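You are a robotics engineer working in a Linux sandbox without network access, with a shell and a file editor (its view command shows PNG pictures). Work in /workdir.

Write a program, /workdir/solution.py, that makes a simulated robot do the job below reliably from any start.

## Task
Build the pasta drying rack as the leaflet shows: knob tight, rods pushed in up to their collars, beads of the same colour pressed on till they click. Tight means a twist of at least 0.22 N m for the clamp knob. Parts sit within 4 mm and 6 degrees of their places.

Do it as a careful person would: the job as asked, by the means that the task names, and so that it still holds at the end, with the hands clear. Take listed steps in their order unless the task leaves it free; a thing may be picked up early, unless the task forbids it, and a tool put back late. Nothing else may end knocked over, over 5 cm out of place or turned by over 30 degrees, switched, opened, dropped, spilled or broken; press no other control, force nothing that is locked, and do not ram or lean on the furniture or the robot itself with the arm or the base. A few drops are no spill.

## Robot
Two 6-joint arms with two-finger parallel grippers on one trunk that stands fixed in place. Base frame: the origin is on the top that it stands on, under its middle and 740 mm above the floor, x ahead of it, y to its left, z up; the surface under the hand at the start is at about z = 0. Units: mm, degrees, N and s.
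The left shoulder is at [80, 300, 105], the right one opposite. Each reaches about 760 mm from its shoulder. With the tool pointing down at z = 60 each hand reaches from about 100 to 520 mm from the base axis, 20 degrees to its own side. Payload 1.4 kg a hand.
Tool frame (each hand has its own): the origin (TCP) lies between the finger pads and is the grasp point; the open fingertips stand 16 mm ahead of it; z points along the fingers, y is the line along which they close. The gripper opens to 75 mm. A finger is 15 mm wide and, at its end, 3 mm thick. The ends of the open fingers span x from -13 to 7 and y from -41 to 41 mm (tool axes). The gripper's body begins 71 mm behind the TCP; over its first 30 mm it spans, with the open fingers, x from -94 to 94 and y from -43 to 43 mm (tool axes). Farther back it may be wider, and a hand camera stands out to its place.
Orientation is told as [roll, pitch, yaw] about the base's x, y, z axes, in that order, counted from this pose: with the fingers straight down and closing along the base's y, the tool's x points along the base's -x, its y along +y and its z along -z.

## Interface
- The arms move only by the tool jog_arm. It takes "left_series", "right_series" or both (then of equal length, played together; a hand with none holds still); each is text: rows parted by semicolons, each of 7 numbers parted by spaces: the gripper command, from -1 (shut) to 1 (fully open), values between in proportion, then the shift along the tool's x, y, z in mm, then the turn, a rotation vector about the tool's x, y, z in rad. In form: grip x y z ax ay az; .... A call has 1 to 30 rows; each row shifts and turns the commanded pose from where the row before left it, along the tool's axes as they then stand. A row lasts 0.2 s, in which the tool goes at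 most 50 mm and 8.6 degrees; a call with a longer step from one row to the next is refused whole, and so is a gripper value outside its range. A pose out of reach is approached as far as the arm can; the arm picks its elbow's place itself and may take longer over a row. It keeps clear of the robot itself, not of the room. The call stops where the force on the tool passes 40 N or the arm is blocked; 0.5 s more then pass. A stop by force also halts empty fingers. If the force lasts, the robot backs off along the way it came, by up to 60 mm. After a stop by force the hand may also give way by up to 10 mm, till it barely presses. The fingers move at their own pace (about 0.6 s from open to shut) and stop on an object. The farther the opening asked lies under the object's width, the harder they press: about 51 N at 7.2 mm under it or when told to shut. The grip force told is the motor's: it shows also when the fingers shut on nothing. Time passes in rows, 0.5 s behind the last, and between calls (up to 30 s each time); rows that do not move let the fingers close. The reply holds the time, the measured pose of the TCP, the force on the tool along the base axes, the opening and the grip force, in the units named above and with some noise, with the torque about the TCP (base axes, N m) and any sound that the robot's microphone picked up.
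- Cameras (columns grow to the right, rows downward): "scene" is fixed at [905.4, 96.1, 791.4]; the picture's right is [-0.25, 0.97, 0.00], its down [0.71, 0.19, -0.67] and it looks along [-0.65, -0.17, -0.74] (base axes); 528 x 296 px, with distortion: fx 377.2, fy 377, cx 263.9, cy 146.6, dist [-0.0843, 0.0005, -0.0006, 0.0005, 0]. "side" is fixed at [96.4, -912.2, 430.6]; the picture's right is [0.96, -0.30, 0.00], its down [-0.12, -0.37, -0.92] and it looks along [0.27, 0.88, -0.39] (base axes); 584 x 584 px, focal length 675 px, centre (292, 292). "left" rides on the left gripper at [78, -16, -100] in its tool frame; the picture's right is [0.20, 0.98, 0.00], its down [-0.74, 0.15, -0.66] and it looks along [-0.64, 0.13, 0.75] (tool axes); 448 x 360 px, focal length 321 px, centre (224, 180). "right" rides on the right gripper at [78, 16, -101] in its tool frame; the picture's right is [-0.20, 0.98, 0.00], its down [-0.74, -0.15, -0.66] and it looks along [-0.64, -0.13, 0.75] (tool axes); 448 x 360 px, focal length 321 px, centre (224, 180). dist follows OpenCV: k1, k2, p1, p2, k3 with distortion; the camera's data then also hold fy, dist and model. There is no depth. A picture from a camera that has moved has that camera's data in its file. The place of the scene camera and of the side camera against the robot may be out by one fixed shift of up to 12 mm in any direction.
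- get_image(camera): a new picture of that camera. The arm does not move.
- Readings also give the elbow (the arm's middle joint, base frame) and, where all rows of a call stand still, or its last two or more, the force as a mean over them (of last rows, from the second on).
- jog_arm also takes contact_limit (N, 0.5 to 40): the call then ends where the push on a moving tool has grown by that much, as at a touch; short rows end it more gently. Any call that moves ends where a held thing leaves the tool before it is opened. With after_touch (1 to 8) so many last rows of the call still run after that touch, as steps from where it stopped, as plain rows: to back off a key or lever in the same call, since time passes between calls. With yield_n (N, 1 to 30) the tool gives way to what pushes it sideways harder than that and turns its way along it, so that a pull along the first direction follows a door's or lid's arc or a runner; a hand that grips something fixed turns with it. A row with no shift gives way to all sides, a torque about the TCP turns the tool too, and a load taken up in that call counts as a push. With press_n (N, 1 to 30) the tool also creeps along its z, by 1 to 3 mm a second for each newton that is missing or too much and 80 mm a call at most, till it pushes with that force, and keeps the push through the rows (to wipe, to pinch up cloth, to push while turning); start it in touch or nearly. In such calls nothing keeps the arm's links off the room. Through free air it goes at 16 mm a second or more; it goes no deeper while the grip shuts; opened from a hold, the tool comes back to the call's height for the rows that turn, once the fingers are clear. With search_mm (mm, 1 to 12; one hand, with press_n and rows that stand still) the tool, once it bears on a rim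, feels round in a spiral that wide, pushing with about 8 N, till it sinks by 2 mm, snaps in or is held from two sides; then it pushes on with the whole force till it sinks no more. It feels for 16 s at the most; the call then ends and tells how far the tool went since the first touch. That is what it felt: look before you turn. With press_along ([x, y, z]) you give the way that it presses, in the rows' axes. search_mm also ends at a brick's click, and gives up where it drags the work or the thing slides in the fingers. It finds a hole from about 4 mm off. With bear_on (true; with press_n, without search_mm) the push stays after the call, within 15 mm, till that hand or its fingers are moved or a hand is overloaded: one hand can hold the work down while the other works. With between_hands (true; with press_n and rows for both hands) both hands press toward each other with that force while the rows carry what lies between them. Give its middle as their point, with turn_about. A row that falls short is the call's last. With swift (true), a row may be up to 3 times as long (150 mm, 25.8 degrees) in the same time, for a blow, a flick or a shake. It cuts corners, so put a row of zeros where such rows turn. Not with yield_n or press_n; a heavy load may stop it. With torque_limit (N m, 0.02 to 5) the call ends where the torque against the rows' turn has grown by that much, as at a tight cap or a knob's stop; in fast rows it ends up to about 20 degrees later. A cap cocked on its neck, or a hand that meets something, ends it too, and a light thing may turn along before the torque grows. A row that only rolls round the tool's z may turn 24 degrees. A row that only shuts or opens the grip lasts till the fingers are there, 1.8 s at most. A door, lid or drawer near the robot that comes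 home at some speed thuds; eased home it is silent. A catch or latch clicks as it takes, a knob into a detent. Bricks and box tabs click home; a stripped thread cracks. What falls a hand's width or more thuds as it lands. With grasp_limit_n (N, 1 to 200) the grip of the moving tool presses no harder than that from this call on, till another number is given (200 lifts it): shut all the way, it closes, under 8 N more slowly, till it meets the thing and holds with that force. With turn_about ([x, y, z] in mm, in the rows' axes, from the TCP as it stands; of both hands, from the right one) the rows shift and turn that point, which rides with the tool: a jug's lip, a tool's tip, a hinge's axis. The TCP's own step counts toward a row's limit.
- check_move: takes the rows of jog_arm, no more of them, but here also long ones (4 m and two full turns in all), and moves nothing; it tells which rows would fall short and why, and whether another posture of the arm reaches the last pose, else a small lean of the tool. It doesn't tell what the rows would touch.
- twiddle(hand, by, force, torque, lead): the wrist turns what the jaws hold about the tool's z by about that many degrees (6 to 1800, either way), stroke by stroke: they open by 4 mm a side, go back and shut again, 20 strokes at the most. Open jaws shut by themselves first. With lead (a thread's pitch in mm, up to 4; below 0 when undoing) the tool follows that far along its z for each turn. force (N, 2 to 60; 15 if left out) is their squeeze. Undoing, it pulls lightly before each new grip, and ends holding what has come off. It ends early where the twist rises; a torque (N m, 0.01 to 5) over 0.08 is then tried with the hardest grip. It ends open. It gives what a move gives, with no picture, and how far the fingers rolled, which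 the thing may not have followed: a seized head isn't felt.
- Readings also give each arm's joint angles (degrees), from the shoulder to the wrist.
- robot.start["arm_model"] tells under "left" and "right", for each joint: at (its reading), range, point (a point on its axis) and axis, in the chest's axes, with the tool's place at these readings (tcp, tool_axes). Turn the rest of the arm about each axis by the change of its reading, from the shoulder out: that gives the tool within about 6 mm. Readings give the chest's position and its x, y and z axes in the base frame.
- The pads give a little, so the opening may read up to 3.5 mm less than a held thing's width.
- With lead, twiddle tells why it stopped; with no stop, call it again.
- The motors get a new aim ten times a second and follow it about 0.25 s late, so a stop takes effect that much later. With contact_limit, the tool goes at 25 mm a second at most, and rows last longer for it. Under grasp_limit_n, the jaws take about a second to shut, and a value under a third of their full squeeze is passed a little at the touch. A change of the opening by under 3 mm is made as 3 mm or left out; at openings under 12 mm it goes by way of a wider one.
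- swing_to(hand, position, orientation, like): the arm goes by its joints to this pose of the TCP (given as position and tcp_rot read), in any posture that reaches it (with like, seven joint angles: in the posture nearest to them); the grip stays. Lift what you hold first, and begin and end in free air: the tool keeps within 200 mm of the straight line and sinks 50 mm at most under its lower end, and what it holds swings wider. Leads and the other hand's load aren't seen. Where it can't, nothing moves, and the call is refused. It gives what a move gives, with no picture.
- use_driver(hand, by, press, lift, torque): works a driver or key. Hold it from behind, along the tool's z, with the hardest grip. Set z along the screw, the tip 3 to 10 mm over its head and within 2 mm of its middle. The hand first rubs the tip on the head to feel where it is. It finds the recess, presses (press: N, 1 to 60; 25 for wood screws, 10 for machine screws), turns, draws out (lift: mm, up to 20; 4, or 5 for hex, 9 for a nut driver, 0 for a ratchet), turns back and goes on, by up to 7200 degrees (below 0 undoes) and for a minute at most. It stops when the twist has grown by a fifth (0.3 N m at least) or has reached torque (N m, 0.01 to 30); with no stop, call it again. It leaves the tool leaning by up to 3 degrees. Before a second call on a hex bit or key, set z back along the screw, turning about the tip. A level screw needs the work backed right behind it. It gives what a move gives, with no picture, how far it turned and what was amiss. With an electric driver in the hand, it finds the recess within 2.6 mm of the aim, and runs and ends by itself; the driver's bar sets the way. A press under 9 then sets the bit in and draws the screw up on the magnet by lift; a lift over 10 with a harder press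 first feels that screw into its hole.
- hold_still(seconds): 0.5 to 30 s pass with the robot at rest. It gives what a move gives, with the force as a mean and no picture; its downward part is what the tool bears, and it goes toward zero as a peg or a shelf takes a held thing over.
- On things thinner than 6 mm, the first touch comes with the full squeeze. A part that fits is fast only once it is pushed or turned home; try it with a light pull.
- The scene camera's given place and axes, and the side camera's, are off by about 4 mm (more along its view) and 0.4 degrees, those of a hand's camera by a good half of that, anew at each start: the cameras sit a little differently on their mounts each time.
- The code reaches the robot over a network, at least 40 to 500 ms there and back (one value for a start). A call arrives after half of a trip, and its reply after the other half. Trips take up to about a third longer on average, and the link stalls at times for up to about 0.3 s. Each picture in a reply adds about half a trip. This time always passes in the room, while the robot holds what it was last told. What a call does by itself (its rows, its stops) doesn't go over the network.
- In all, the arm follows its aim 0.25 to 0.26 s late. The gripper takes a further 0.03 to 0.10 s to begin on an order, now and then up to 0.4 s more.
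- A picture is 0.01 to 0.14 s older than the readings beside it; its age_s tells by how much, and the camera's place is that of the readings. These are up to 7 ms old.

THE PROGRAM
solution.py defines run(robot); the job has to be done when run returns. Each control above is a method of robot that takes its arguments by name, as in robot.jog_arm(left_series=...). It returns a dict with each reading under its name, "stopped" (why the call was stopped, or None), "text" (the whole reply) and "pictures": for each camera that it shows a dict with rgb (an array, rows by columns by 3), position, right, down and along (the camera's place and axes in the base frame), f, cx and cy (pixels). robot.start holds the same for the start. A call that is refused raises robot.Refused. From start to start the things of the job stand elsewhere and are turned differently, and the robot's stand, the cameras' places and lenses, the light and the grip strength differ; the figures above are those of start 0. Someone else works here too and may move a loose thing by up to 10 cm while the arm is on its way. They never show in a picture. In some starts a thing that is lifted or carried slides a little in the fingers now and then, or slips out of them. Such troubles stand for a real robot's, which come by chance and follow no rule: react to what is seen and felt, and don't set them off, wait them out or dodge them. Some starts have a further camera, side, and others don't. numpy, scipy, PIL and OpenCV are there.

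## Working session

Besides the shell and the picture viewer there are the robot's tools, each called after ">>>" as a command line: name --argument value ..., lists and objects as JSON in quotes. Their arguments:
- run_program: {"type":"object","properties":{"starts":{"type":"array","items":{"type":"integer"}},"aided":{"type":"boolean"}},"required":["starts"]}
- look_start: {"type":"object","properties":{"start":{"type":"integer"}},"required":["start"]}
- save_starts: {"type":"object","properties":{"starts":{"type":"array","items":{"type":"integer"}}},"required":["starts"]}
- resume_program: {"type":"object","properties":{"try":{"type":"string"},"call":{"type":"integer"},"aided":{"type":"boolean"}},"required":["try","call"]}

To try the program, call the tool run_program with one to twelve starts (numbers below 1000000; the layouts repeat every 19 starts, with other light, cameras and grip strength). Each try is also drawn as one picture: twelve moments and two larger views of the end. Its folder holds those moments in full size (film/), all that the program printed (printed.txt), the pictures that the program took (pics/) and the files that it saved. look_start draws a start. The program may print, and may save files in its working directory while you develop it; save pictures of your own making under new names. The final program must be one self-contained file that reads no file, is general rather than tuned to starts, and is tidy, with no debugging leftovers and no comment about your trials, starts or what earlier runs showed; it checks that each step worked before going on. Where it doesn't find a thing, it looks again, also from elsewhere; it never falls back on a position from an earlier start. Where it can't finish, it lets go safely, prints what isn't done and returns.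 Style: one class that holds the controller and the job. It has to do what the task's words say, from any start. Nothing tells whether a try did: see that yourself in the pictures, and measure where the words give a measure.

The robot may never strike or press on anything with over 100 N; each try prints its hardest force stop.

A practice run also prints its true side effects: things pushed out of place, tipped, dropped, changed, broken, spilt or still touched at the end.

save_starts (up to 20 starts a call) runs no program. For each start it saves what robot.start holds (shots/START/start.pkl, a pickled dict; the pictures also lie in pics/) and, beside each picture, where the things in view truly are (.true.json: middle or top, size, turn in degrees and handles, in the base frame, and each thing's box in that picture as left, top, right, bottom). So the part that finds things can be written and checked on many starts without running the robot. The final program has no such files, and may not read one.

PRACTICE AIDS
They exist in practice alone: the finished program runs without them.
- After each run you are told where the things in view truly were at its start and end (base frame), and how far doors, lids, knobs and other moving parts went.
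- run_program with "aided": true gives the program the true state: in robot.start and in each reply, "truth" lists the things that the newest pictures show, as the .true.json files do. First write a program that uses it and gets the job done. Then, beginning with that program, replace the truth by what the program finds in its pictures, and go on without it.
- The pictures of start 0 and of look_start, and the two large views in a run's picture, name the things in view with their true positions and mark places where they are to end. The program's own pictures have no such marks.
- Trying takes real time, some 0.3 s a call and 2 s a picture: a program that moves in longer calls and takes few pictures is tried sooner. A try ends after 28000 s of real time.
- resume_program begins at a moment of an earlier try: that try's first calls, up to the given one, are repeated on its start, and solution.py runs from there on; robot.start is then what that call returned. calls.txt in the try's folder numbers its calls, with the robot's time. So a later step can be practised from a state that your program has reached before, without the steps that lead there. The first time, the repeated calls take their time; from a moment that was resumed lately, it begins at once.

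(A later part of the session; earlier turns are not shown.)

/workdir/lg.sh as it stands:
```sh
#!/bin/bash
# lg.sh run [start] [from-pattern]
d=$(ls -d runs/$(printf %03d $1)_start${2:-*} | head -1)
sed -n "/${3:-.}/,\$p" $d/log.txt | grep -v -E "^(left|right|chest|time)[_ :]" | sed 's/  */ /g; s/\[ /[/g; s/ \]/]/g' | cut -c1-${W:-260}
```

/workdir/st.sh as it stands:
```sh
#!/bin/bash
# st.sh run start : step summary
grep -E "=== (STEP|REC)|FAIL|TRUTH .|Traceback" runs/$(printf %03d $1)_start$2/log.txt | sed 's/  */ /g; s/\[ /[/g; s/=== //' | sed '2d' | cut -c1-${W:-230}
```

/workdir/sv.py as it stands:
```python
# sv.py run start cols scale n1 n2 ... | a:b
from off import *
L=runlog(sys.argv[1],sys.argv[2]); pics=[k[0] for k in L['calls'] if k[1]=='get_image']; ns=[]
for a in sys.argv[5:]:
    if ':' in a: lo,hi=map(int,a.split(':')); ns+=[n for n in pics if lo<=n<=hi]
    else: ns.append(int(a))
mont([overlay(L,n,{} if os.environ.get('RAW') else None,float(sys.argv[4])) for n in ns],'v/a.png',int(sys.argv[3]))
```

>>> run_program --starts '[24,28,33,41]' --aided true

```text
start 24: the program ran to its end; ended at 1432 s after 1009 calls; force stops 1, the hardest at 47 N; side effects: none; picture: runs/033_start24/film.png
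truly, at the start (base frame, mm): pasta rack base middle [312.0, -37.0, 15.0], turned -83.0 degrees; pasta rack post middle [413.0, 276.0, 95.0], turned -90.0 degrees; pasta rack beam middle [332.0, 112.0, 29.0], turned -90.0 degrees; clamp disc middle [358.0, 276.0, 22.0], turned -90.0 degrees; red drying rod middle [316.0, -284.0, 29.0], turned 2.0 degrees; yellow drying rod middle [366.0, -283.0, 29.0], turned 2.0 degrees; green drying rod middle [416.0, -281.0, 29.0], turned 2.0 degrees; blue drying rod middle [266.0, -286.0, 29.0], turned 2.0 degrees; clamp knob middle [349.0, 204.0, 31.0], turned -55.0 degrees; red end bead middle [248.0, 202.0, 26.0], turned 159.0 degrees; yellow end bead middle [303.0, 202.0, 26.0], turned 159.0 degrees; green end bead middle [248.0, 277.0, 26.0], turned 159.0 degrees; blue end bead middle [303.0, 277.0, 26.0], turned 159.0 degrees; rod holder middle [340.0, -284.0, 15.0], turned -88.0 degrees; pasta rack parts holder middle [332.0, 192.0, 9.0], turned -90.0 degrees; pasta drying rack leaflet middle [565.0, -40.0, 133.0], turned -90.0 degrees
truly, at the end (base frame, mm): pasta rack base middle [298.0, -15.0, 15.0], turned -95.0 degrees; pasta rack post middle [298.0, -15.0, 99.0], turned -95.0 degrees; pasta rack beam middle [298.0, -15.0, 151.0], turned -95.0 degrees; clamp disc middle [298.0, -15.0, 170.0], turned -164.0 degrees; red drying rod middle [211.0, -7.0, 150.0], turned 175.0 degrees; yellow drying rod middle [257.0, -11.0, 150.0], turned -5.0 degrees; green drying rod middle [340.0, -19.0, 150.0], turned -5.0 degrees; blue drying rod middle [385.0, -33.0, 150.0], turned 174.0 degrees; clamp knob middle [298.0, -15.0, 191.0], turned 176.0 degrees; red end bead middle [220.0, 111.0, 150.0], turned 175.0 degrees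; yellow end bead middle [268.0, 107.0, 150.0], turned 173.0 degrees; green end bead middle [350.0, 99.0, 150.0], turned 173.0 degrees; blue end bead middle [397.0, 86.0, 150.0], turned 172.0 degrees; rod holder middle [342.0, -283.0, 15.0], turned -88.0 degrees; pasta rack parts holder middle [332.0, 192.0, 9.0], turned -90.0 degrees; pasta drying rack leaflet middle [565.0, -40.0, 133.0], turned -90.0 degrees
Trouble: the beam found no way in
Trouble: the beam found no way in
Trouble: the beam found no way in
Trouble: the beam is not where it was
Trouble: the green rod is not where it was
Trouble: the green rod is not where it was
calls 1009 pics 261 cpu 111

start 28: the program ran to its end; ended at 1186 s after 724 calls; force stops 0; side effects: none; picture: runs/033_start28/film.png
truly, at the start (base frame, mm): pasta rack base middle [246.0, -32.0, 15.0], turned 97.0 degrees; pasta rack post middle [415.0, 279.0, 95.0], turned -92.0 degrees; pasta rack beam middle [316.0, 139.0, 29.0], turned 83.0 degrees; clamp disc middle [360.0, 282.0, 22.0], turned -92.0 degrees; red drying rod middle [318.0, -324.0, 29.0], turned 4.0 degrees; yellow drying rod middle [368.0, -320.0, 29.0], turned 4.0 degrees; green drying rod middle [418.0, -316.0, 29.0], turned 4.0 degrees; blue drying rod middle [268.0, -328.0, 29.0], turned 4.0 degrees; clamp knob middle [542.0, 236.0, 15.0], turned 85.0 degrees; red end bead middle [247.0, 211.0, 26.0], turned 157.0 degrees; yellow end bead middle [302.0, 209.0, 26.0], turned 157.0 degrees; green end bead middle [250.0, 286.0, 26.0], turned 157.0 degrees; blue end bead middle [305.0, 284.0, 26.0], turned 157.0 degrees; rod holder middle [343.0, -322.0, 15.0], turned -86.0 degrees; pasta rack parts holder middle [331.0,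 198.0, 9.0], turned -92.0 degrees; pasta drying rack leaflet middle [565.0, -40.0, 133.0], turned -90.0 degrees
truly, at the end (base frame, mm): pasta rack base middle [246.0, -32.0, 15.0], turned 97.0 degrees; pasta rack post middle [246.0, -32.0, 99.0], turned -83.0 degrees; pasta rack beam middle [246.0, -32.0, 151.0], turned -85.0 degrees; clamp disc middle [246.0, -32.0, 170.0], turned -170.0 degrees; red drying rod middle [158.0, -40.0, 150.0], turned -175.0 degrees; yellow drying rod middle [204.0, -36.0, 150.0], turned -175.0 degrees; green drying rod middle [288.0, -29.0, 150.0], turned 5.0 degrees; blue drying rod middle [333.0, -25.0, 150.0], turned -176.0 degrees; clamp knob middle [246.0, -32.0, 191.0], turned 76.0 degrees; red end bead middle [148.0, 78.0, 150.0], turned 10.0 degrees; yellow end bead middle [194.0, 82.0, 150.0], turned 12.0 degrees; green end bead middle [277.0, 90.0, 150.0], turned 8.0 degrees; blue end bead middle [324.0, 94.0, 150.0], turned -178.0 degrees; rod holder middle [344.0, -322.0, 15.0], turned -85.0 degrees; pasta rack parts holder middle [331.0, 198.0, 9.0], turned -92.0 degrees; pasta drying rack leaflet middle [565.0, -40.0, 133.0], turned -90.0 degrees
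Trouble: the knob is not where it was
calls 724 pics 193 cpu 130

start 33: the program ran to its end; ended at 1811 s after 924 calls; force stops 0; side effects: none; picture: runs/033_start33/film.png
truly, at the start (base frame, mm): pasta rack base middle [371.0, -100.0, 15.0], turned -96.0 degrees; pasta rack post middle [461.0, 227.0, 95.0], turned -96.0 degrees; pasta rack beam middle [335.0, 48.0, 29.0], turned -87.0 degrees; clamp disc middle [501.0, 173.0, 18.0], turned 12.0 degrees; red drying rod middle [351.0, -398.0, 29.0], turned 11.0 degrees; yellow drying rod middle [400.0, -388.0, 29.0], turned 11.0 degrees; green drying rod middle [449.0, -378.0, 29.0], turned 11.0 degrees; blue drying rod middle [302.0, -408.0, 29.0], turned 11.0 degrees; clamp knob middle [411.0, 177.0, 31.0], turned -4.0 degrees; red end bead middle [289.0, 169.0, 26.0], turned 154.0 degrees; yellow end bead middle [343.0, 164.0, 26.0], turned 154.0 degrees; green end bead middle [296.0, 244.0, 26.0], turned 154.0 degrees; blue end bead middle [351.0, 238.0, 26.0], turned 154.0 degrees; rod holder middle [375.0, -393.0, 15.0], turned -79.0 degrees; pasta rack parts holder middle [372.0, 151.0, 9.0], turned -96.0 degrees; pasta drying rack leaflet middle [615.0, -90.0, 133.0], turned -90.0 degrees
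truly, at the end (base frame, mm): pasta rack base middle [371.0, -100.0, 15.0], turned -96.0 degrees; pasta rack post middle [371.0, -99.0, 99.0], turned -96.0 degrees; pasta rack beam middle [372.0, -99.0, 151.0], turned -97.0 degrees; clamp disc middle [372.0, -99.0, 170.0], turned 66.0 degrees; red drying rod middle [284.0, -89.0, 150.0], turned -6.0 degrees; yellow drying rod middle [329.0, -95.0, 150.0], turned 173.0 degrees; green drying rod middle [413.0, -105.0, 150.0], turned 173.0 degrees; blue drying rod middle [459.0, -111.0, 150.0], turned 172.0 degrees; clamp knob middle [371.0, -99.0, 191.0], turned -71.0 degrees; red end bead middle [298.0, 29.0, 150.0], turned -3.0 degrees; yellow end bead middle [343.0, 24.0, 150.0], turned -2.0 degrees; green end bead middle [427.0, 13.0, 150.0], turned 173.0 degrees; blue end bead middle [475.0, 7.0, 150.0], turned 172.0 degrees; rod holder middle [375.0, -393.0, 15.0], turned -78.0 degrees; pasta rack parts holder middle [372.0, 151.0, 9.0], turned -96.0 degrees
Trouble: the beam found no way in
Trouble: the beam found no way in
Trouble: the disc is not where it was
Trouble: the knob is not where it was
Trouble: the knob is not where it was
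calls 924 pics 236 cpu 134

start 41: the program ran to its end; ended at 1854 s after 1046 calls; force stops 0; side effects: none; picture: runs/033_start41/film.png
truly, at the start (base frame, mm): pasta rack base middle [222.0, 3.0, 15.0], turned -91.0 degrees; pasta rack post middle [325.0, 330.0, 95.0], turned -90.0 degrees; pasta rack beam middle [245.0, 165.0, 29.0], turned -90.0 degrees; clamp disc middle [270.0, 330.0, 22.0], turned -90.0 degrees; red drying rod middle [228.0, -234.0, 29.0], turned 0.0 degrees; yellow drying rod middle [278.0, -234.0, 29.0], turned 0.0 degrees; green drying rod middle [328.0, -234.0, 29.0], turned 0.0 degrees; blue drying rod middle [178.0, -234.0, 29.0], turned 0.0 degrees; clamp knob middle [259.0, 269.0, 31.0], turned -164.0 degrees; red end bead middle [160.0, 255.0, 26.0], turned 160.0 degrees; yellow end bead middle [215.0, 255.0, 26.0], turned 160.0 degrees; green end bead middle [160.0, 330.0, 26.0], turned 160.0 degrees; blue end bead middle [215.0, 330.0, 26.0], turned 160.0 degrees; pasta rack parts holder middle [245.0, 245.0, 9.0], turned -90.0 degrees; rod holder middle [252.0, -234.0, 15.0], turned -90.0 degrees; pasta drying rack leaflet middle [465.0, 10.0, 133.0], turned -90.0 degrees
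truly, at the end (base frame, mm): pasta rack base middle [239.0, 25.0, 15.0], turned -79.0 degrees; pasta rack post middle [239.0, 25.0, 99.0], turned -80.0 degrees; pasta rack beam middle [239.0, 25.0, 151.0], turned -81.0 degrees; clamp disc middle [239.0, 26.0, 170.0], turned -118.0 degrees; red drying rod middle [152.0, 10.0, 151.0], turned -2.0 degrees; yellow drying rod middle [198.0, 18.0, 151.0], turned -2.0 degrees; green drying rod middle [281.0, 28.0, 151.0], turned -4.0 degrees; blue drying rod middle [327.0, 33.0, 150.0], turned -170.0 degrees; clamp knob middle [239.0, 25.0, 191.0], turned 40.0 degrees; red end bead middle [160.0, 255.0, 26.0], turned 160.0 degrees; yellow end bead middle [215.0, 255.0, 26.0], turned 160.0 degrees; green end bead middle [318.0, 230.0, 26.0], turned 37.0 degrees; blue end bead middle [307.0, 152.0, 150.0], turned -171.0 degrees; pasta rack parts holder middle [245.0, 245.0, 9.0], turned -90.0 degrees; rod holder middle [253.0, -234.0, 15.0], turned -90.0 degrees; pasta drying rack leaflet middle [465.0, 10.0, 133.0], turned -90.0 degrees
Trouble: the beam found no way in
Trouble: the beam found no way in
Trouble: the blue bead did not click
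Trouble: there is no way to the green bead
Trouble: the jaws missed the green bead
Trouble: the green bead is not where it was
Trouble: the green rod is not where it was
Trouble: the green bead found no way in
Trouble: the green bead found no way in
Trouble: the green bead found no way in
Trouble: the green bead found no way in
Not done: green bead, yellow bead, red bead, last check of the blue rod, last check of the green rod, last check of the yellow rod, last check of the red rod
calls 1046 pics 246 cpu 326
```

```bash
cd /workdir; for s in 24 28 33 41; do echo "##### $s"; W=200 ./st.sh 33 $s; done
```

```text
##### 24
STEP survey t0 cpu1 21:45:23
STEP fit_post t48 cpu33 21:46:47
 TRUTH post [313 -36 99] y-83 t0 e[-1 1 -1]
STEP fit_beam t104 cpu36 21:47:28
!!! FAIL the beam found no way in
RECOVER
 TRUTH base [312 -37 15] y-83 t0 e[-1 4 2] | post [312 -37 99] y-83 t0 e[0 4 -1] | beam [308 -35 185] y-81 t1 e[2 0 0]
!!! FAIL the beam found no way in
RECOVER
 TRUTH base [313 -37 15] y-83 t0 e[-2 5 2] | post [312 -36 99] y-83 t1 e[-1 4 -1] | beam [309 -31 184] y-81 t0 e[1 0 0]
!!! FAIL the beam found no way in
RECOVER
 TRUTH post [313 -37 99] y-83 t0 e[0 1 -1] | beam [310 -39 185] y-80 t0 e[0 1 0]
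 TRUTH post [313 -37 99] y-82 t0 e[0 2 -1] | beam [313 -37 151] y-82 t0 e[0 2 0]
STEP fit_disc t405 cpu48 21:53:09
 TRUTH disc [313 -37 170] y-141 t0 e[0 2 0]
STEP start_knob t442 cpu52 21:53:43
 TRUTH post [313 -36 99] y-83 t0 e[-1 1 -1] | beam [313 -36 151] y-82 t0 e[0 1 0] | disc [313 -36 170] y-142 t0 e[0 1 0] | knob [313 -36 198] y-92 t0 e[0 1 0]
STEP tighten_knob t475 cpu55 21:54:14
 TRUTH base [313 -36 15] y-83 t0 e[-1 1 2] | post [313 -36 99] y-84 t0 e[-1 1 -1] | beam [313 -36 151] y-86 t0 e[0 1 0] | disc [313 -36 170] y-154 t0 e[0 1 0] | knob [313 -36 191] y-173 t0 e[0 1 0]
STEP fit_blue rod t754 cpu58 21:58:10
 TRUTH post [312 -36 99] y-83 t0 e[1 0 -1] | beam [312 -36 151] y-84 t0 e[0 5 0] | disc [313 -36 170] y-153 t0 e[1 0 0] | red rod [317 -284 29] y2 t90 e[-2 0 0] | yellow rod [367 -283 29] y2 t90 e[-2 
STEP fit_green rod t806 cpu62 21:59:01
 TRUTH post [313 -37 99] y-83 t0 e[0 1 -1] | beam [313 -37 151] y-84 t0 e[-1 4 0] | disc [313 -37 170] y-153 t0 e[0 2 0] | green rod [355 -33 151] y-6 t88 e[-1 4 0] | blue rod [400 -28 151] y-140 t88 
STEP fit_yellow rod t851 cpu66 21:59:41
 TRUTH post [312 -36 99] y-83 t0 e[0 2 -1] | beam [312 -36 151] y-84 t0 e[0 5 0] | disc [313 -36 170] y-153 t0 e[-1 2 0] | yellow rod [270 -41 151] y-85 t88 e[1 6 0] | green rod [354 -33 151] y-6 t88 
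STEP fit_red rod t906 cpu70 22:00:42
 TRUTH post [313 -38 99] y-83 t1 e[-1 4 -1] | beam [313 -39 151] y-85 t1 e[-2 7 0] | disc [313 -39 170] y-153 t1 e[-1 5 0] | red rod [226 -47 151] y-87 t87 e[-2 8 0] | yellow rod [271 -43 151] y-12 t8
STEP fit_bead_blue bead t954 cpu73 22:01:28
 TRUTH post [313 -36 99] y-83 t0 e[0 0 -1] | beam [313 -36 151] y-84 t0 e[0 3 0] | disc [313 -36 170] y-152 t0 e[0 0 0] | red rod [226 -47 151] y-149 t88 e[0 2 0] | yellow rod [271 -41 151] y-4 t88 e[
STEP fit_bead_green bead t1026 cpu78 22:02:56
 TRUTH beam [313 -36 151] y-83 t0 e[1 3 0] | red rod [226 -47 151] y-163 t88 e[1 4 1] | yellow rod [271 -42 151] y-4 t88 e[1 4 0] | green rod [355 -32 150] y6 t90 e[1 3 0] | blue rod [400 -27 150] y-1
STEP fit_bead_yellow bead t1085 cpu81 22:04:06
 TRUTH beam [313 -36 151] y-84 t0 e[0 2 0] | disc [313 -36 170] y-153 t0 e[0 1 0] | red rod [226 -46 151] y-162 t88 e[0 3 1] | yellow rod [271 -41 150] y7 t90 e[1 3 1] | blue rod [401 -27 150] y-174 t
STEP fit_bead_red bead t1179 cpu86 22:06:21
!!! FAIL the beam is not where it was
RECOVER
 TRUTH base [309 -27 31] y-87 t8 e[3 -8 -15] | post [318 -12 114] y-86 t12 e[-5 -23 -16] | beam [324 -3 165] y-87 t12 e[-10 -32 -14] | disc [326 0 183] y-157 t12 e[-13 -35 -13] | red rod [236 -7 175] 
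 TRUTH base [298 -15 15] y-95 t0 e[14 -20 1] | post [298 -15 99] y-95 t0 e[15 -20 -1] | beam [298 -15 151] y-95 t0 e[16 -20 0] | disc [298 -15 170] y-164 t0 e[15 -20 0] | red rod [210 -15 150] y176 t9
STEP check_blue rod t1295 cpu96 22:09:08
 TRUTH post [298 -15 99] y-96 t0 e[0 1 -1] | beam [298 -15 151] y-96 t0 e[1 0 0] | red rod [210 -14 150] y174 t90 e[1 8 2] | yellow rod [256 -16 150] y-7 t90 e[1 6 1] | green rod [339 -37 150] y-5 t90
STEP check_green rod t1311 cpu98 22:09:20
!!! FAIL the green rod is not where it was
RECOVER
 TRUTH red rod [210 -14 150] y174 t90 e[1 8 2] | yellow rod [256 -16 150] y-7 t90 e[1 6 1] | green rod [339 -37 150] y-5 t90 e[2 19 1] | blue rod [385 -32 150] y175 t90 e[1 8 0] | red bead [223 105 15
!!! FAIL the green rod is not where it was
RECOVER
 TRUTH red rod [210 -14 150] y174 t90 e[2 8 2] | yellow rod [256 -16 150] y-7 t90 e[1 6 1] | green rod [339 -37 150] y-5 t90 e[2 18 1] | blue rod [385 -32 150] y175 t90 e[2 7 0] | red bead [223 105 15
 TRUTH post [298 -15 99] y-95 t0 e[0 -1 -1] | beam [299 -15 151] y-95 t0 e[0 3 0] | disc [299 -15 170] y-163 t0 e[0 -1 0] | red rod [210 -16 150] y174 t90 e[1 11 2] | yellow rod [256 -17 150] y-5 t90 
STEP check_yellow rod t1369 cpu106 22:10:20
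 TRUTH beam [298 -15 151] y-95 t0 e[2 5 0] | disc [299 -15 170] y-164 t0 e[0 3 0] | red rod [210 -16 150] y175 t90 e[2 14 2] | yellow rod [257 -12 150] y-5 t90 e[1 6 2] | green rod [341 -19 150] y-4 t
STEP check_red rod t1398 cpu109 22:10:46
 TRUTH disc [298 -15 170] y-164 t0 e[1 2 0] | red rod [211 -7 150] y175 t90 e[1 3 2] | yellow rod [257 -11 150] y-5 t90 e[1 3 2] | green rod [340 -19 150] y-5 t90 e[2 3 1] | blue rod [385 -33 150] y17
STEP park_left t1424 cpu111 22:11:11
 TRUTH blue rod [385 -33 150] y174 t90 e[2 11 0] | blue bead [397 86 150] y172 t90 e[2 10 -3]
STEP park_right t1428 cpu111 22:11:13
 TRUTH blue rod [385 -33 150] y174 t90 e[2 11 0] | blue bead [397 86 150] y172 t90 e[2 10 -3]
##### 28
STEP survey t0 cpu1 21:45:23
STEP fit_post t52 cpu35 21:46:52
 TRUTH post [246 -32 99] y-84 t0 e[1 0 0] | red bead [247 211 26] y158 t90 e[0 1 0] | yellow bead [302 209 26] y158 t90 e[0 0 0] | green bead [250 286 26] y158 t90 e[0 0 0] | blue bead [305 284 26] y1
STEP fit_beam t113 cpu38 21:47:37
 TRUTH post [246 -32 99] y-82 t0 e[1 0 0] | beam [246 -32 151] y-81 t0 e[1 0 0] | red bead [247 211 26] y157 t90 e[1 1 0] | yellow bead [302 209 26] y157 t90 e[1 0 0] | green bead [250 286 26] y157 t9
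STEP fit_disc t192 cpu43 21:48:48
 TRUTH beam [246 -32 151] y-82 t0 e[1 0 1] | disc [247 -32 170] y-159 t0 e[0 1 1]
STEP start_knob t231 cpu46 21:49:27
!!! FAIL the knob is not where it was
RECOVER
 TRUTH knob [315 158 31] y105 t69 e[-13 -6 1] | red bead [247 211 26] y158 t90 e[1 1 0] | yellow bead [302 209 26] y158 t90 e[1 0 0] | green bead [250 286 26] y158 t90 e[0 0 0] | blue bead [305 284 26
 TRUTH post [245 -32 99] y-84 t0 e[2 1 0] | beam [246 -32 151] y-83 t0 e[1 0 1] | disc [246 -32 170] y-160 t0 e[1 1 1] | knob [245 -32 198] y157 t0 e[3 1 1] | red bead [247 211 26] y157 t90 e[0 1 0] |
STEP tighten_knob t358 cpu92 21:51:38
 TRUTH post [246 -32 99] y-84 t0 e[1 1 0] | beam [246 -32 151] y-86 t0 e[1 1 1] | disc [246 -32 170] y-171 t0 e[1 1 1] | knob [246 -32 191] y75 t0 e[1 1 1]
STEP fit_blue rod t642 cpu95 21:55:51
 TRUTH post [245 -32 99] y-83 t0 e[2 0 0] | beam [246 -32 151] y-85 t0 e[1 1 1] | disc [246 -32 170] y-170 t0 e[1 0 1] | blue rod [333 -25 151] y-164 t88 e[2 4 0] | knob [246 -32 191] y76 t0 e[1 0 0]
STEP fit_green rod t704 cpu98 21:56:57
 TRUTH post [246 -32 99] y-83 t0 e[1 0 0] | beam [246 -32 151] y-85 t0 e[2 5 1] | red rod [319 -324 29] y4 t90 e[-2 0 0] | yellow rod [369 -320 29] y4 t90 e[-2 -1 0] | green rod [288 -29 151] y-6 t88 
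STEP fit_yellow rod t768 cpu102 21:58:03
 TRUTH post [245 -32 99] y-83 t0 e[1 0 0] | beam [246 -32 151] y-84 t0 e[2 3 1] | yellow rod [204 -37 151] y-86 t88 e[2 4 2] | green rod [288 -29 151] y-6 t88 e[2 4 0] | blue rod [333 -25 151] y-164 t
STEP fit_red rod t811 cpu105 21:58:46
 TRUTH post [246 -32 99] y-84 t0 e[0 1 0] | beam [246 -32 151] y-85 t0 e[-1 0 1] | red rod [158 -40 151] y-145 t88 e[0 2 1] | yellow rod [204 -36 151] y-91 t88 e[-1 1 1] | blue rod [333 -26 151] y-165
STEP fit_bead_blue bead t875 cpu110 21:59:51
 TRUTH post [246 -32 99] y-83 t0 e[0 0 0] | beam [246 -32 151] y-84 t0 e[1 2 1] | disc [246 -32 170] y-169 t0 e[1 0 1] | red rod [158 -42 151] y-164 t88 e[2 3 2] | yellow rod [204 -37 151] y-163 t88 e
STEP fit_bead_green bead t940 cpu114 22:01:13
 TRUTH red rod [158 -43 151] y-164 t88 e[2 4 3] | green rod [288 -28 150] y6 t90 e[1 3 1] | blue rod [333 -24 150] y-175 t90 e[2 4 0] | green bead [276 90 150] y5 t90 e[1 3 0] | blue bead [323 95 150]
STEP fit_bead_yellow bead t998 cpu118 22:02:23
 TRUTH post [246 -32 99] y-84 t0 e[0 1 0] | beam [246 -32 151] y-85 t0 e[1 3 1] | disc [246 -32 170] y-170 t0 e[1 1 1] | red rod [158 -42 151] y-165 t88 e[1 6 2] | yellow rod [204 -36 150] y-175 t90 e
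STEP fit_bead_red bead t1087 cpu123 22:04:30
 TRUTH post [246 -32 99] y-83 t0 e[0 0 0] | red rod [158 -40 150] y-175 t90 e[1 5 3] | yellow rod [204 -36 150] y-175 t90 e[1 4 2] | green rod [288 -29 150] y5 t90 e[0 4 1] | blue rod [333 -25 150] y-
STEP check_blue rod t1169 cpu127 22:06:28
STEP check_green rod t1176 cpu128 22:06:32
STEP check_yellow rod t1178 cpu129 22:06:34
STEP check_red rod t1180 cpu129 22:06:36
STEP park_left t1182 cpu130 22:06:38
STEP park_right t1182 cpu130 22:06:38
##### 33
STEP survey t0 cpu1 21:45:24
STEP fit_post t64 cpu34 21:46:57
 TRUTH post [371 -100 99] y-95 t0 e[0 0 -1] | disc [501 173 18] y12 t49 e[-15 1 4]
STEP fit_beam t152 cpu38 21:48:03
!!! FAIL the beam found no way in
RECOVER
 TRUTH post [371 -100 99] y-96 t0 e[0 2 -1] | beam [368 -99 185] y-93 t0 e[1 -1 1] | disc [501 173 18] y12 t49 e[-15 1 4]
!!! FAIL the beam found no way in
RECOVER
 TRUTH post [371 -100 99] y-95 t0 e[1 0 -1] | beam [368 -100 185] y-91 t0 e[2 0 0] | disc [501 173 18] y12 t49 e[-15 1 4]
 TRUTH post [371 -100 99] y-96 t0 e[1 0 -1] | beam [371 -100 151] y-97 t0 e[1 0 0] | disc [501 173 18] y12 t49 e[-15 1 4]
STEP fit_disc t439 cpu47 21:53:09
!!! FAIL the disc is not where it was
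RECOVER
 TRUTH disc [501 173 18] y12 t49 e[-15 1 4]
 TRUTH disc [371 -100 170] y75 t0 e[1 0 0]
STEP start_knob t541 cpu61 21:54:39
!!! FAIL the knob is not where it was
RECOVER
!!! FAIL the knob is not where it was
RECOVER
 TRUTH beam [371 -100 151] y-96 t0 e[1 0 0] | disc [371 -99 170] y75 t0 e[1 -1 0] | knob [371 -100 198] y4 t0 e[1 0 0]
STEP tighten_knob t624 cpu75 21:55:47
 TRUTH post [371 -100 99] y-97 t0 e[1 0 -1] | beam [371 -100 151] y-99 t0 e[1 0 0] | disc [372 -100 170] y64 t0 e[0 0 0] | knob [371 -100 191] y-72 t0 e[1 0 -1]
STEP fit_blue rod t954 cpu78 22:00:08
 TRUTH post [371 -100 99] y-95 t0 e[0 0 -1] | beam [371 -100 151] y-97 t0 e[0 1 0] | disc [372 -100 170] y66 t0 e[0 0 0] | blue rod [459 -111 151] y174 t88 e[0 2 -1] | knob [371 -100 191] y-71 t0 e[1 
STEP fit_green rod t1061 cpu88 22:01:41
 TRUTH post [371 -100 99] y-96 t0 e[1 -2 -1] | beam [372 -100 151] y-97 t0 e[0 2 0] | disc [372 -100 170] y65 t0 e[0 -2 0] | green rod [413 -105 151] y-124 t88 e[1 3 -1] | blue rod [459 -111 151] y175
STEP fit_yellow rod t1177 cpu98 22:03:25
 TRUTH beam [371 -100 151] y-98 t0 e[2 4 0] | red rod [351 -398 29] y12 t90 e[-2 -3 0] | yellow rod [330 -95 151] y-176 t88 e[1 5 0] | green rod [413 -106 151] y-177 t88 e[2 5 -1] | blue rod [459 -113
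STEP fit_red rod t1266 cpu102 22:04:56
 TRUTH post [371 -100 99] y-97 t0 e[0 0 -1] | disc [372 -100 170] y64 t0 e[-1 0 0] | red rod [284 -87 151] y-88 t88 e[1 0 1] | yellow rod [330 -95 151] y-177 t88 e[1 1 1] | green rod [413 -106 151] y-
STEP fit_bead_blue bead t1391 cpu115 22:06:52
 TRUTH post [371 -100 99] y-95 t0 e[0 -1 -1] | beam [372 -100 151] y-96 t0 e[0 -1 0] | disc [372 -100 170] y66 t0 e[0 -1 0] | red rod [284 -91 151] y-34 t88 e[1 1 1] | yellow rod [330 -96 151] y-175 t
STEP fit_bead_green bead t1540 cpu121 22:10:12
 TRUTH red rod [284 -91 151] y-16 t88 e[0 1 0] | green rod [413 -105 150] y174 t90 e[1 2 0] | green bead [425 14 150] y174 t90 e[0 1 -2]
STEP fit_bead_yellow bead t1628 cpu125 22:12:05
 TRUTH post [372 -100 99] y-96 t0 e[-2 -1 -1] | beam [372 -100 151] y-97 t0 e[0 2 -1] | red rod [284 -90 151] y-17 t88 e[1 2 1] | yellow rod [330 -95 150] y173 t90 e[0 2 1] | blue rod [459 -111 150] y
STEP fit_bead_red bead t1703 cpu128 22:13:37
 TRUTH post [371 -99 99] y-96 t0 e[0 -2 -1] | beam [372 -99 151] y-97 t0 e[0 -1 -1] | disc [372 -99 170] y66 t0 e[0 -2 0] | red rod [284 -89 150] y-6 t90 e[1 0 2] | yellow rod [329 -95 150] y173 t90 e
STEP check_blue rod t1790 cpu132 22:15:29
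STEP check_green rod t1798 cpu133 22:15:34
STEP check_yellow rod t1801 cpu133 22:15:37
 TRUTH yellow bead [343 24 150] y-2 t90 e[3 -4 0]
STEP check_red rod t1804 cpu134 22:15:39
 TRUTH yellow bead [343 24 150] y-2 t90 e[2 -4 0]
STEP park_left t1806 cpu134 22:15:42
STEP park_right t1806 cpu134 22:15:42
 TRUTH yellow bead [343 24 150] y-2 t90 e[2 -4 0]
##### 41
STEP survey t0 cpu1 21:45:25
STEP fit_post t67 cpu33 21:46:58
 TRUTH post [222 4 99] y-92 t0 e[0 -1 0]
STEP fit_beam t128 cpu37 21:47:45
!!! FAIL the beam found no way in
RECOVER
 TRUTH base [225 2 15] y-88 t0 e[1 1 2] | post [225 1 99] y-88 t0 e[1 2 -1] | beam [221 2 185] y-84 t1 e[3 0 0]
!!! FAIL the beam found no way in
RECOVER
 TRUTH post [225 2 99] y-88 t0 e[1 0 0] | beam [223 -1 185] y-84 t0 e[2 0 1]
 TRUTH beam [225 2 151] y-88 t0 e[2 -1 0]
STEP fit_disc t398 cpu53 21:52:44
 TRUTH post [225 1 99] y-88 t0 e[1 1 0] | disc [226 1 170] y-119 t0 e[0 1 0]
STEP start_knob t442 cpu57 21:53:26
 TRUTH post [225 2 99] y-87 t0 e[1 0 -1] | knob [225 2 198] y110 t0 e[2 0 0]
STEP tighten_knob t479 cpu61 21:54:00
 TRUTH post [225 2 99] y-89 t0 e[2 0 -1] | beam [225 2 151] y-91 t0 e[2 0 0] | disc [225 2 170] y-128 t0 e[2 0 0] | knob [225 2 191] y30 t0 e[2 0 0]
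STEP fit_blue rod t771 cpu64 21:58:03
 TRUTH post [225 2 99] y-87 t0 e[1 -2 -1] | beam [225 2 151] y-88 t0 e[1 1 0] | disc [226 2 170] y-126 t0 e[1 -2 0] | blue rod [313 4 151] y-124 t88 e[1 1 -1] | knob [225 2 191] y32 t0 e[2 -2 0]
STEP fit_green rod t839 cpu68 21:59:07
 TRUTH post [225 2 99] y-88 t0 e[1 0 -1] | beam [225 2 151] y-89 t0 e[1 3 0] | disc [226 2 170] y-127 t0 e[0 0 0] | green rod [267 2 151] y-10 t88 e[1 4 0] | blue rod [313 3 151] y-165 t88 e[1 4 -1] |
STEP fit_yellow rod t904 cpu72 22:00:11
 TRUTH disc [226 2 170] y-126 t0 e[0 1 0] | yellow rod [183 1 151] y-10 t88 e[2 3 1] | blue rod [313 3 151] y-169 t88 e[2 3 -1]
STEP fit_red rod t952 cpu75 22:01:00
 TRUTH beam [225 2 151] y-90 t0 e[1 0 0] | disc [225 2 170] y-127 t0 e[1 1 0] | red rod [137 1 151] y-11 t88 e[1 1 1] | yellow rod [183 1 151] y-11 t88 e[1 1 1] | green rod [267 2 151] y-11 t88 e[1 0 
STEP fit_bead_blue bead t1017 cpu79 22:02:05
!!! FAIL the blue bead did not click
RECOVER
 TRUTH post [226 2 99] y-88 t1 e[0 0 -1] | beam [227 1 151] y-89 t1 e[-1 1 0] | disc [227 2 170] y-127 t1 e[-1 0 0] | red rod [139 0 152] y-11 t88 e[-1 2 0] | yellow rod [185 1 152] y-11 t88 e[-1 1 -1
 TRUTH base [239 25 15] y-79 t0 e[-14 -23 2] | post [239 26 99] y-79 t0 e[-13 -24 -1] | beam [239 26 151] y-81 t0 e[-13 -24 0] | disc [239 26 170] y-118 t0 e[-13 -24 0] | red rod [151 11 151] y-2 t88 
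STEP fit_bead_green bead t1080 cpu83 22:03:20
!!! FAIL there is no way to the green bead
RECOVER
 TRUTH base [239 25 15] y-79 t0 e[-14 -23 2] | post [239 26 99] y-79 t0 e[-14 -24 -1] | beam [239 26 151] y-81 t0 e[-13 -24 0] | disc [239 26 170] y-118 t0 e[-13 -24 0] | red rod [151 11 151] y-2 t88 
!!! FAIL the jaws missed the green bead
RECOVER
 TRUTH base [239 25 15] y-79 t0 e[-14 -23 2] | post [239 26 99] y-79 t0 e[-13 -24 -1] | beam [239 26 151] y-81 t0 e[-13 -24 0] | disc [239 26 170] y-118 t0 e[-13 -24 0] | red rod [151 11 151] y-2 t88 
!!! FAIL the green bead is not where it was
RECOVER
 TRUTH base [239 25 15] y-79 t0 e[-14 -24 2] | post [239 25 99] y-79 t0 e[-14 -23 -1] | beam [239 25 151] y-81 t0 e[-13 -23 0] | disc [239 26 170] y-118 t0 e[-13 -24 0] | red rod [151 11 151] y-3 t88 
!!! FAIL the green rod is not where it was
RECOVER
 TRUTH base [239 25 15] y-79 t0 e[-15 -24 2] | post [239 25 99] y-79 t0 e[-14 -23 -1] | beam [239 25 151] y-81 t0 e[-13 -23 0] | disc [239 26 170] y-118 t0 e[-13 -24 0] | red rod [152 11 151] y-3 t88 
!!! FAIL the green bead found no way in
RECOVER
 TRUTH post [240 24 99] y-79 t1 e[0 -1 -1] | beam [241 23 151] y-81 t1 e[1 1 0] | disc [242 23 170] y-118 t1 e[-1 0 0] | red rod [154 8 153] y-7 t87 e[1 1 0] | yellow rod [200 16 152] y-7 t87 e[0 1 0]
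!!! FAIL the green bead found no way in
RECOVER
 TRUTH post [240 24 99] y-80 t1 e[0 -1 -1] | red rod [154 8 152] y-6 t87 e[1 1 1] | green rod [283 27 150] y-2 t89 e[0 1 0] | blue rod [329 32 149] y-163 t89 e[-1 6 0] | green bead [268 166 154] y-97 
!!! FAIL the green bead found no way in
RECOVER
 TRUTH post [240 24 99] y-79 t1 e[0 -1 -1] | beam [240 23 151] y-81 t1 e[1 1 0] | disc [241 24 170] y-118 t1 e[0 -1 0] | red rod [153 8 152] y-6 t87 e[1 1 1] | yellow rod [199 16 151] y-6 t87 e[0 1 1]
!!! FAIL the green bead found no way in
 TRUTH post [239 24 99] y-80 t1 e[1 -1 -1] | beam [240 24 151] y-81 t1 e[0 0 0] | disc [240 24 170] y-118 t1 e[0 -2 0] | red rod [153 9 151] y-6 t87 e[0 0 1] | yellow rod [198 16 151] y-6 t87 e[0 1 0]
STEP put_down t1796 cpu261 22:20:19
RECOVER
 TRUTH post [239 25 99] y-80 t0 e[1 -2 -1] | beam [239 25 151] y-81 t0 e[1 -1 0] | disc [239 26 170] y-118 t0 e[1 -4 0] | red rod [152 10 151] y-2 t88 e[1 -1 1] | yellow rod [198 18 151] y-2 t88 e[0 -
STEP park_left t1851 cpu326 22:22:14
 TRUTH disc [239 26 170] y-118 t0 e[1 -4 0] | blue rod [327 33 150] y-170 t90 e[0 5 0]
STEP park_right t1854 cpu326 22:22:15
```

```bash
cd /workdir && W=190 ./lg.sh 33 24 "STEP fit_beam" | sed -n 14,75p
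```

```text
#69 t122 r 6r d[-1.2 -2.6 22.3] at[330.8 110.4 58.9] dq[0.1 -0.7 -0.8 0.2 0.2 0.2] F[1.7 4.4 -1.4] M[0.02, -0.05, 0.0] g29.6 
#70 t122 PIC right
 beam True m0.70 n36 d[0.6 -0.1 -0.4] [0.2 0.2 0.5] -> [330.4 110.4 51.] y-0.2 t0.9
#71 t126 r 13r d[-19.5 -142.4 160.9] at[311.4 -31.8 220.] dq[-0.2 -0.8 0.1 -0.1 0.1 -0.5] F[-0.6 0.5 -0.3] M[-0.02, -0.07, -0.05] g29.6 
#72 t130 l 14r d[24.2 -272.1 -10.2] at[271.5 61.7 194.2] dq[0.1 -0.1 0.5 -0.4 -0.4 -0.3] F[0.8 0.8 2.9] M[0.06, 0.03, 0.0] g53.5 
#73 t130 PIC left
 holder True m0.68 n100 d[-0.3 -1.8 3.3] [-0.4 -0. -0.2] -> [339.8 -283.1 -0.2] y1.9 t0.1
 post True m0.78 n198 d[-0.8 2.9 -0.3] [-0.6 0.1 2.] -> [311.8 -34.3 8.2] y8.8 t0.1
 beam True m0.83 n104 d[0. 2.1 1.] [0.3 -0.1 -0.2] -> [310.6 -31.9 212.6] y7.4 t0.6
#74 t130 PIC right
 beam True m0.76 n36 d[0.4 0.1 0.] [-0.1 -0.1 -0.] -> [310.8 -31.8 212.5] y7.3 t0.6
#75 t132 r 7r d[0.6 -3.8 -28.7] at[311.9 -35.6 191.8] dq[-0. -0.7 0.1 -0.7 0.4 -0.3] F[1.8 2.9 1.5] M[-0.02, 0.05, -0.01] g29.6 
#76 t132 PIC left
 post True m0.75 n165 d[-0.4 1.3 0.5] [-0.1 0.2 0.5] -> [311.9 -34. 8.2] y9.1 t0.1
 beam True m0.83 n143 d[0.1 0.5 0.1] [0. 0. -0.3] -> [311.5 -35.5 183.8] y8.8 t0.8
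#77 t132 PIC right
 beam True m0.77 n36 d[0.2 0.1 0.1] [-0.1 -0.1 0.] -> [311.5 -35.8 183.6] y8.7 t0.9
#78 t133 r 3r d[1.4 0.9 -4.4] at[313.3 -34.9 187.3] dq[0.2 -1. 0.5 -1.1 0.6 -0.2] F[1.1 2.7 0.9] M[-0.01, 0.05, -0.01] g29.6 
#79 t135 r 3r d[-1.2 -0.5 0.6] at[312.1 -35.3 187.9] dq[0.3 -0.3 -0.2 -0.6 0.6 0.2] F[0.6 0.9 -0.3] M[-0.04, -0.01, -0.02] g29.6 
#80 t136 r 2r d[-0.1 1.1 -0.4] at[312. -34.2 187.5] dq[0.2 0.2 -0.8 0. 0.6 0.3] F[-0.8 -1.3 -1.8] M[-0.02, -0.02, -0.01] g29.6 
#81 t137 r 6r d[3.5 1.9 -3.2] at[315.5 -32.3 184.3] dq[0. 0.3 0.7 -0.3 0. 0.4] F[0.2 -0.7 3.4] M[-0.07, 0.12, 0.01] g29.6 
 ADV beam 8 False aside [0. 0. 0.] from [-0.6 -0.2 28.3] to [3.6 1.3 25.1]
#82 t139 r 4r d[-2.6 -1.7 8.3] at[312.9 -34. 192.7] dq[-0.1 -0.1 -0.6 -0.2 0.2 -0.1] F[-0.4 -1.2 -2.5] M[0.02, 0.0, 0.03] g29.6 
#83 t140 r 3r d[-0.2 0.2 -4.1] at[312.8 -33.8 188.6] dq[-0. -0.8 0.5 -1.1 0.2 -0.3] F[-0.3 1.3 -0.4] M[-0.01, 0.0, -0.02] g29.6 
#84 t142 r 7r d[2. 1.5 -4.4] at[314.7 -32.3 184.2] dq[-0. -0.2 1. -0.6 -0. 0.] F[-0.6 0.5 2.5] M[-0.08, 0.11, -0.04] g29.6 
 ADV beam 8 False aside [-0.5 -0. 0.] from [0.1 -0. 29.3] to [2.8 1.6 25.]
#85 t143 r 4r d[-2.1 -2.6 8.] at[312.6 -34.8 192.2] dq[-0.1 -0.1 -0.6 -0.2 0. -0.2] F[-1.3 -2.7 -2.3] M[0.04, -0.06, 0.02] g29.6 
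#86 t143 PIC left
 post True m0.77 n167 d[-0.7 1. -0.2] [-0.4 0.1 0.3] -> [311.7 -33.6 8.1] y9.2 t0.2
 beam True m0.84 n141 d[0.2 0.4 0.5] [0.1 -0. -0.] -> [312.5 -34.6 184.6] y8.7 t0.2
#87 t143 PIC right
 beam True m0.78 n36 d[0. 0. -0.1] [-0.1 0. -0.] -> [312.7 -34.3 185.2] y8.7 t0.2
#88 t145 r 4r d[-0.8 0.8 -5.8] at[312.1 -33.6 187.5] dq[0.1 -0.5 0.2 -0.9 0.1 -0.2] F[0.1 1.5 1.6] M[-0.04, 0.02, -0.02] g29.6 
#89 t147 r 6r d[1.5 1. -3.] at[313.7 -32.5 184.4] dq[0.1 -0.1 0.8 -0.6 0.2 0.2] F[2.9 2.1 2.6] M[0.03, 0.06, 0.05] g29.6 
 ADV beam 8 False aside [-0.5 -0. 0.] from [-0.3 -0.2 28.3] to [1.8 1. 25.3]
#90 t148 r 4r d[-1.2 -0.3 8.9] at[312.5 -32.8 193.3] dq[0.1 -0.5 -0.2 -0.3 0.2 0.2] F[-1.3 -2.5 -4.3] M[0.06, -0.03, 0.02] g29.6 
#91 t150 r 4r d[-0.8 -1.3 -5.6] at[311.7 -34.1 187.7] dq[0.1 -0.4 -0.3 -0.4 0.5 0.2] F[2.3 3.6 1.3] M[-0.04, 0.0, 0.0] g29.6 
#92 t152 r 6r d[1.4 1.4 -3.2] at[313.1 -32.7 184.5] dq[0.1 0.4 0.6 -0.4 0.4 0.3] F[-0.7 1.1 2.7] M[-0.04, 0.16, 0.05] g29.6 
 ADV beam 8 False aside [-0.5 -0.5 0.] from [-0.7 -0.5 28.5] to [1.2 1. 25.3]
#93 t153 r 4r d[-0.8 -0.6 9.2] at[312.3 -33.2 193.6] dq[0.2 -0.2 -0.5 -0. 0.4 0.] F[-1.4 -0.8 -1.3] M[0.02, -0.02, 0.01] g29.6 
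#94 t153 PIC left
 post True m0.78 n169 d[-0.3 0.7 -0.2] [-0.3 0.1 0.2] -> [311.6 -33.3 8.1] y9.3 t0.2
 beam True m0.83 n139 d[-0.1 0.6 0.] [0. -0. -0.1] -> [312. -33.1 185.7] y9.1 t0.3
#95 t153 PIC right
 beam True m0.79 n36 d[0.1 0. 0.] [-0.1 -0. -0.] -> [312.2 -32.9 185.5] y9.0 t0.3
#96 t155 r 4r d[-1.1 -1.1 -6.6] at[311.3 -34.1 187.] dq[0.2 -0.6 -0.1 -0.5 0.4 -0.1] F[0.2 0.3 -0.2] M[-0.01, -0.03, -0.01] g29.6 
#97 t156 r 6r d[1.4 1.7 -2.5] at[312.7 -32.4 184.5] dq[0.2 -0.2 1. -0.7 0.6 0.1] F[0.4 0.8 2.9] M[-0.03, 0.08, 0.02] g29.6 
 ADV beam 8 False aside [-1. -0.5 0.] from [-1.2 -0.9 27.9] to [0.8 0.9 25.4]
#98 t158 r 4r d[-1.9 -2.6 9.1] at[310.8 -35. 193.6] dq[0.1 0.1 -0.8 -0. 0.3 0.1] F[-0.3 -1.4 -2.4] M[0.04, -0.05, 0.03] g29.6 
#99 t159 r 4r d[0.3 -0.3 -5.4] at[311.1 -35.3 188.2] dq[-0. -0.1 -0. -0.7 0.4 -0.1] F[0.2 0.5 -0.4] M[0.01, -0.01, -0.04] g29.6 
#100 t161 r 7r d[4. 2.7 -4.9] at[315.1 -32.6 183.3] dq[-0. -0.1 0.8 -0.3 0.1 0.] F[-0.5 0.3 2.] M[-0.01, 0.03, 0.0] g29.6 
 ADV beam 8 False aside [-0.5 -1.5 0.] from [-1.6 -2. 29.1] to [3.3 0.4 24.3]
#101 t163 r 5r d[-1.9 -2. 8.] at[313.3 -34.5 191.4] dq[0.2 -0.2 -0.6 0. 0.3 0.1] F[-0.2 -2.3 -2.4] M[-0.01, -0.08, 0.01] g29.6 
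#102 t163 PIC left
 post True m0.79 n165 d[-0.4 0.4 -0.1] [-0.3 0. 0.2] -> [311.4 -33.2 8.] y9.3 t0.2
 beam True m0.85 n144 d[0.4 0.2 0.] [-0. 0.1 0.1] -> [313.1 -34.3 183.4] y9.1 t0.2
#103 t163 PIC right
 beam True m0.80 n37 d[0. 0. -0.] [-0.1 -0. 0.] -> [313.1 -34.2 183.2] y9.1 t0.2
#104 t164 r 3r d[-2.4 0.2 -3.4] at[310.9 -34.1 187.8] dq[0.2 -0.8 0.3 -0.9 0.7 0.3] F[1. 2.2 0.] M[-0.02, 0.0, 0.02] g29.6 
#105 t166 r 6r d[2.5 2.6 -3.1] at[313.4 -31.5 184.7] dq[0.1 -0.3 0.9 -0.3 -0.1 0.] F[1.9 1.1 3.8] M[-0.04, 0.07, -0.02] g29.6 
 ADV beam 8 False aside [-1.5 -0.5 0.] from [-1.5 -1.1 28.7] to [2.1 1.5 25.6]
#106 t168 r 5r d[-2.5 -3. 8.] at[310.9 -34.4 192.8] dq[-0.1 -0.2 -0.6 -0.2 -0.2 -0.3] F[-0.3 -1.1 -2.] M[0.0, -0.05, -0.01] g29.6 
```

```bash
cd /workdir && grep -n -A22 "def sight" src_bak31/*.py | cut -d- -f3- | head -60; for s in 20 29 38 47; do grep -c "ADV beam\|PROBE beam" runs/031_start$s/log.txt; done; W=170 ./lg.sh 31 29 "STEP fit_beam" | sed -n 14,45p
```

```text
src_bak31/b_vision.py:130:def sight_doubt(view, fit):
    """How wrong a fit's distance may be, since blur and rounded edges change a thing's size in the picture."""
    sight = apply(inv(fit.T), view.T[:3, 3]) - fit.edges.points.mean(0)
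    sight = np.r_[sight * 0.6 / np.ptp(fit.edges.pixels, axis=0).mean(), 0, 0, 0]
    return np.outer(sight, sight)


def border_score(view, inner, outer, paints):
    """For points just inside and outside of a border: how well the picture shows the paint ending there."""
    inner, outer = project(view, inner), project(view, outer)
    seen = in_frame(view, inner) & in_frame(view, outer)
    contrast = ramp(np.linalg.norm(sample(view.coarse, inner) - sample(view.coarse, outer), axis=-1), 0.08, 0.3)
    return (seen * (0.3 * contrast + 0.7 * (paint_at(view, inner, paints) - paint_at(view, outer, paints)))).sum(0)


def border_points(view, shape, T, count):
    """Some points on a shape's borders, whether in the picture or not, their ways outward and their paints."""
    wide = SimpleNamespace(T=pose(view.T[:3, 3], align(Z, T[:3, 3] - view.T[:3, 3])), f=0.1, centre=view.centre,
                           rgb=view.rgb)
    edges = outline(wide, shape, T, [])
    rows = np.flatnonzero(edges.borders)
    if len(rows):
        shares = np.cumsum(np.bincount(edges.paints[rows])[edges.paints[rows]] ** -0.6)

src_bak31/i_fit.py:34:    def sight(self, hand, name):
        """Looks at a held part and its parent with both hands' cameras."""
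        parent = SEATS[name].parent
        if "knob" in self.fitted:
            self.loosen("beam", RACK_PLAY)
        seen = [self.look(eye, *self.rack_with(parent), name) for eye in (OTHER[hand], hand)]
        if not any(view[parent] for view in seen):
            self.things["base"].lost = True
            need(False, f"the {parent} is not where it was")
        need(any(view[name] for view in seen), f"the {name} does not show in the fingers")

    def advance(self, hand, name, local, probe, aside):
        """Takes a part in as deep as the probe. Tells whether it has kept up with the hand's command."""
        back = SEATS[name].depth - probe
        self.move(hand, self.tool_at(name, local, back, aside), 3 if probe < 30 else 6)
        if self.short_of_seat(name) < back + 4.5 and probe < 30 and back:
            self.sight(hand, name)
        return self.short_of_seat(name) < back + 4.5

    def enter(self, hand, name, local):
        """Finds the way in for a held part. Each miss makes the places around it less likely."""
        seat = SEATS[name]
        across = ring(seat.way, 4)[:2]
0
0
0
0
 beam True m0.66 n46 d[0.7 -0.2 0.1] [-0.2 0. -0.1] -> [334.7 171.1 53.2] y2.8 t1.6
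#66 t124 l 11r d[-56.8 -156.9 160.5] at[276.5 14.1 219.4] dq[0.3 0.5 -1. 0.4 0.8 0.5] F[-0.2 3.6 -3.2] M[0.04, -0.03, -0.03] g29.4 
#67 t124 PIC right
#68 t124 PIC left
 beam True m0.73 n45 d[-0.7 -0.1 -0.1] [-0.2 0.1 0.1] -> [277. 14.2 213.8] y8.3 t0.9
!!! FAIL the post is not where it was
=== RECOVER
 TRUTH beam [276 12 212] y-81 t1 e[1 2 2]
#69 t127 l 1r d[-0.2 -1.1 -0.1] at[275.8 13. 219.3] dq[0.1 0.2 -0.5 0.2 0.4 0.1] F[-0.1 -1.7 0.8] M[0.0, -0.02, 0.0] g29.4 
#69 t127 r 1r d[0.1 0.1 0.2] at[243.9 -330.1 203.9] dq[-0. 0.3 -0.4 0.3 0.2 0.4] F[-0.1 -0.4 0.8] M[0.02, 0.0, 0.03] g75.1 
#70 t131 r 15r d[-10.1 193. -67.5] at[233.7 -137.1 136.4] dq[-0. -0. 0.2 -0.3 -0.5 -0.5] F[2.3 1.5 2.2] M[-0.04, 0.05, -0.02] g75.1 
#71 t131 PIC right
 tray True m0.55 n157 d[-1.2 1.6 3.1] [0.7 0.1 0.2] -> [332. 247.5 -0.2] y3.1 t0.2
 base True m0.75 n167 d[0.8 5.7 0.8] [0.5 0.4 0.1] -> [278.9 12.3 0.1] y8.6 t0.1
 find base True 0.5s [(0.58, [278, 12, 0], 9), (0.58, [278, 6, 0], 9), (0.52, [272, 6, 0], 9), (0.51, [272, 12, 0], 9)]
#72 t133 l 1r d[0.5 -0.8 -1.3] at[276.2 12.2 217.9] dq[0.2 -0.1 -0.5 0. 0.9 0.2] F[0.4 1.6 -2.9] M[-0.04, 0.01, -0.02] g29.4 
#73 t133 PIC right
 post True m0.87 n184 d[0.4 0.7 0.6] [-0. 0.4 0.2] -> [279.5 12.9 8.3] y8.7 t0.2
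#74 t133 PIC left
 beam True m0.67 n45 d[-0.2 -0. -0.1] [0. 0. 0.] -> [276.6 12.4 212.1] y8.4 t1.1
#75 t136 l 7r d[2.4 -0.9 -26.4] at[278.1 11.3 191.4] dq[-0.1 -0.5 0.1 -0.4 0.9 0.1] F[0.5 -1.7 0.] M[-0.03, 0.02, -0.01] g29.4 
#76 t136 PIC right
 post True m0.88 n171 d[-0. 0.3 0.2] [-0. 0.3 0.1] -> [279.6 13.1 8.4] y8.8 t0.2
#77 t136 PIC left
 beam True m0.65 n45 d[-0.1 0. -0.1] [0.1 0. 0.] -> [279. 11.3 185.6] y8.6 t0.4
#78 t138 l 4r d[0.7 1.4 -6.] at[278.8 12.7 185.3] dq[-0.1 -0.4 -0.1 -0.3 0.9 0.] F[0.2 -1.1 -0.6] M[0.01, 0.0, 0.0] g29.4 
#79 t140 l 6r d[0.3 0.6 -12.1] at[279.1 13.3 173.2] dq[-0.1 -0.1 -0.7 0.2 0.9 0.4] F[-0.1 -2.6 -0.4] M[-0.04, 0.04, 0.0] g29.4 
#80 t140 PIC right
 post True m0.88 n166 d[0.1 0.4 0.1] [-0.1 0.2 0.1] -> [279.6 13.3 8.4] y8.8 t0.2
 beam True m0.86 n36 d[0.4 -0.1 -1.1] [0.2 -0.1 0.1] -> [280.1 13.3 166.8] y8.7 t0.2
#81 t140 PIC left
 post True m0.91 n18 d[0.3 0.6 0.1] [-0.2 0.1 0.] -> [279.6 13.7 8.4] y8.8 t0.2
```

```bash
cd /workdir && python3 sv.py 33 24 2 1.6 73 74 86 87
```

```text
(no output)
```

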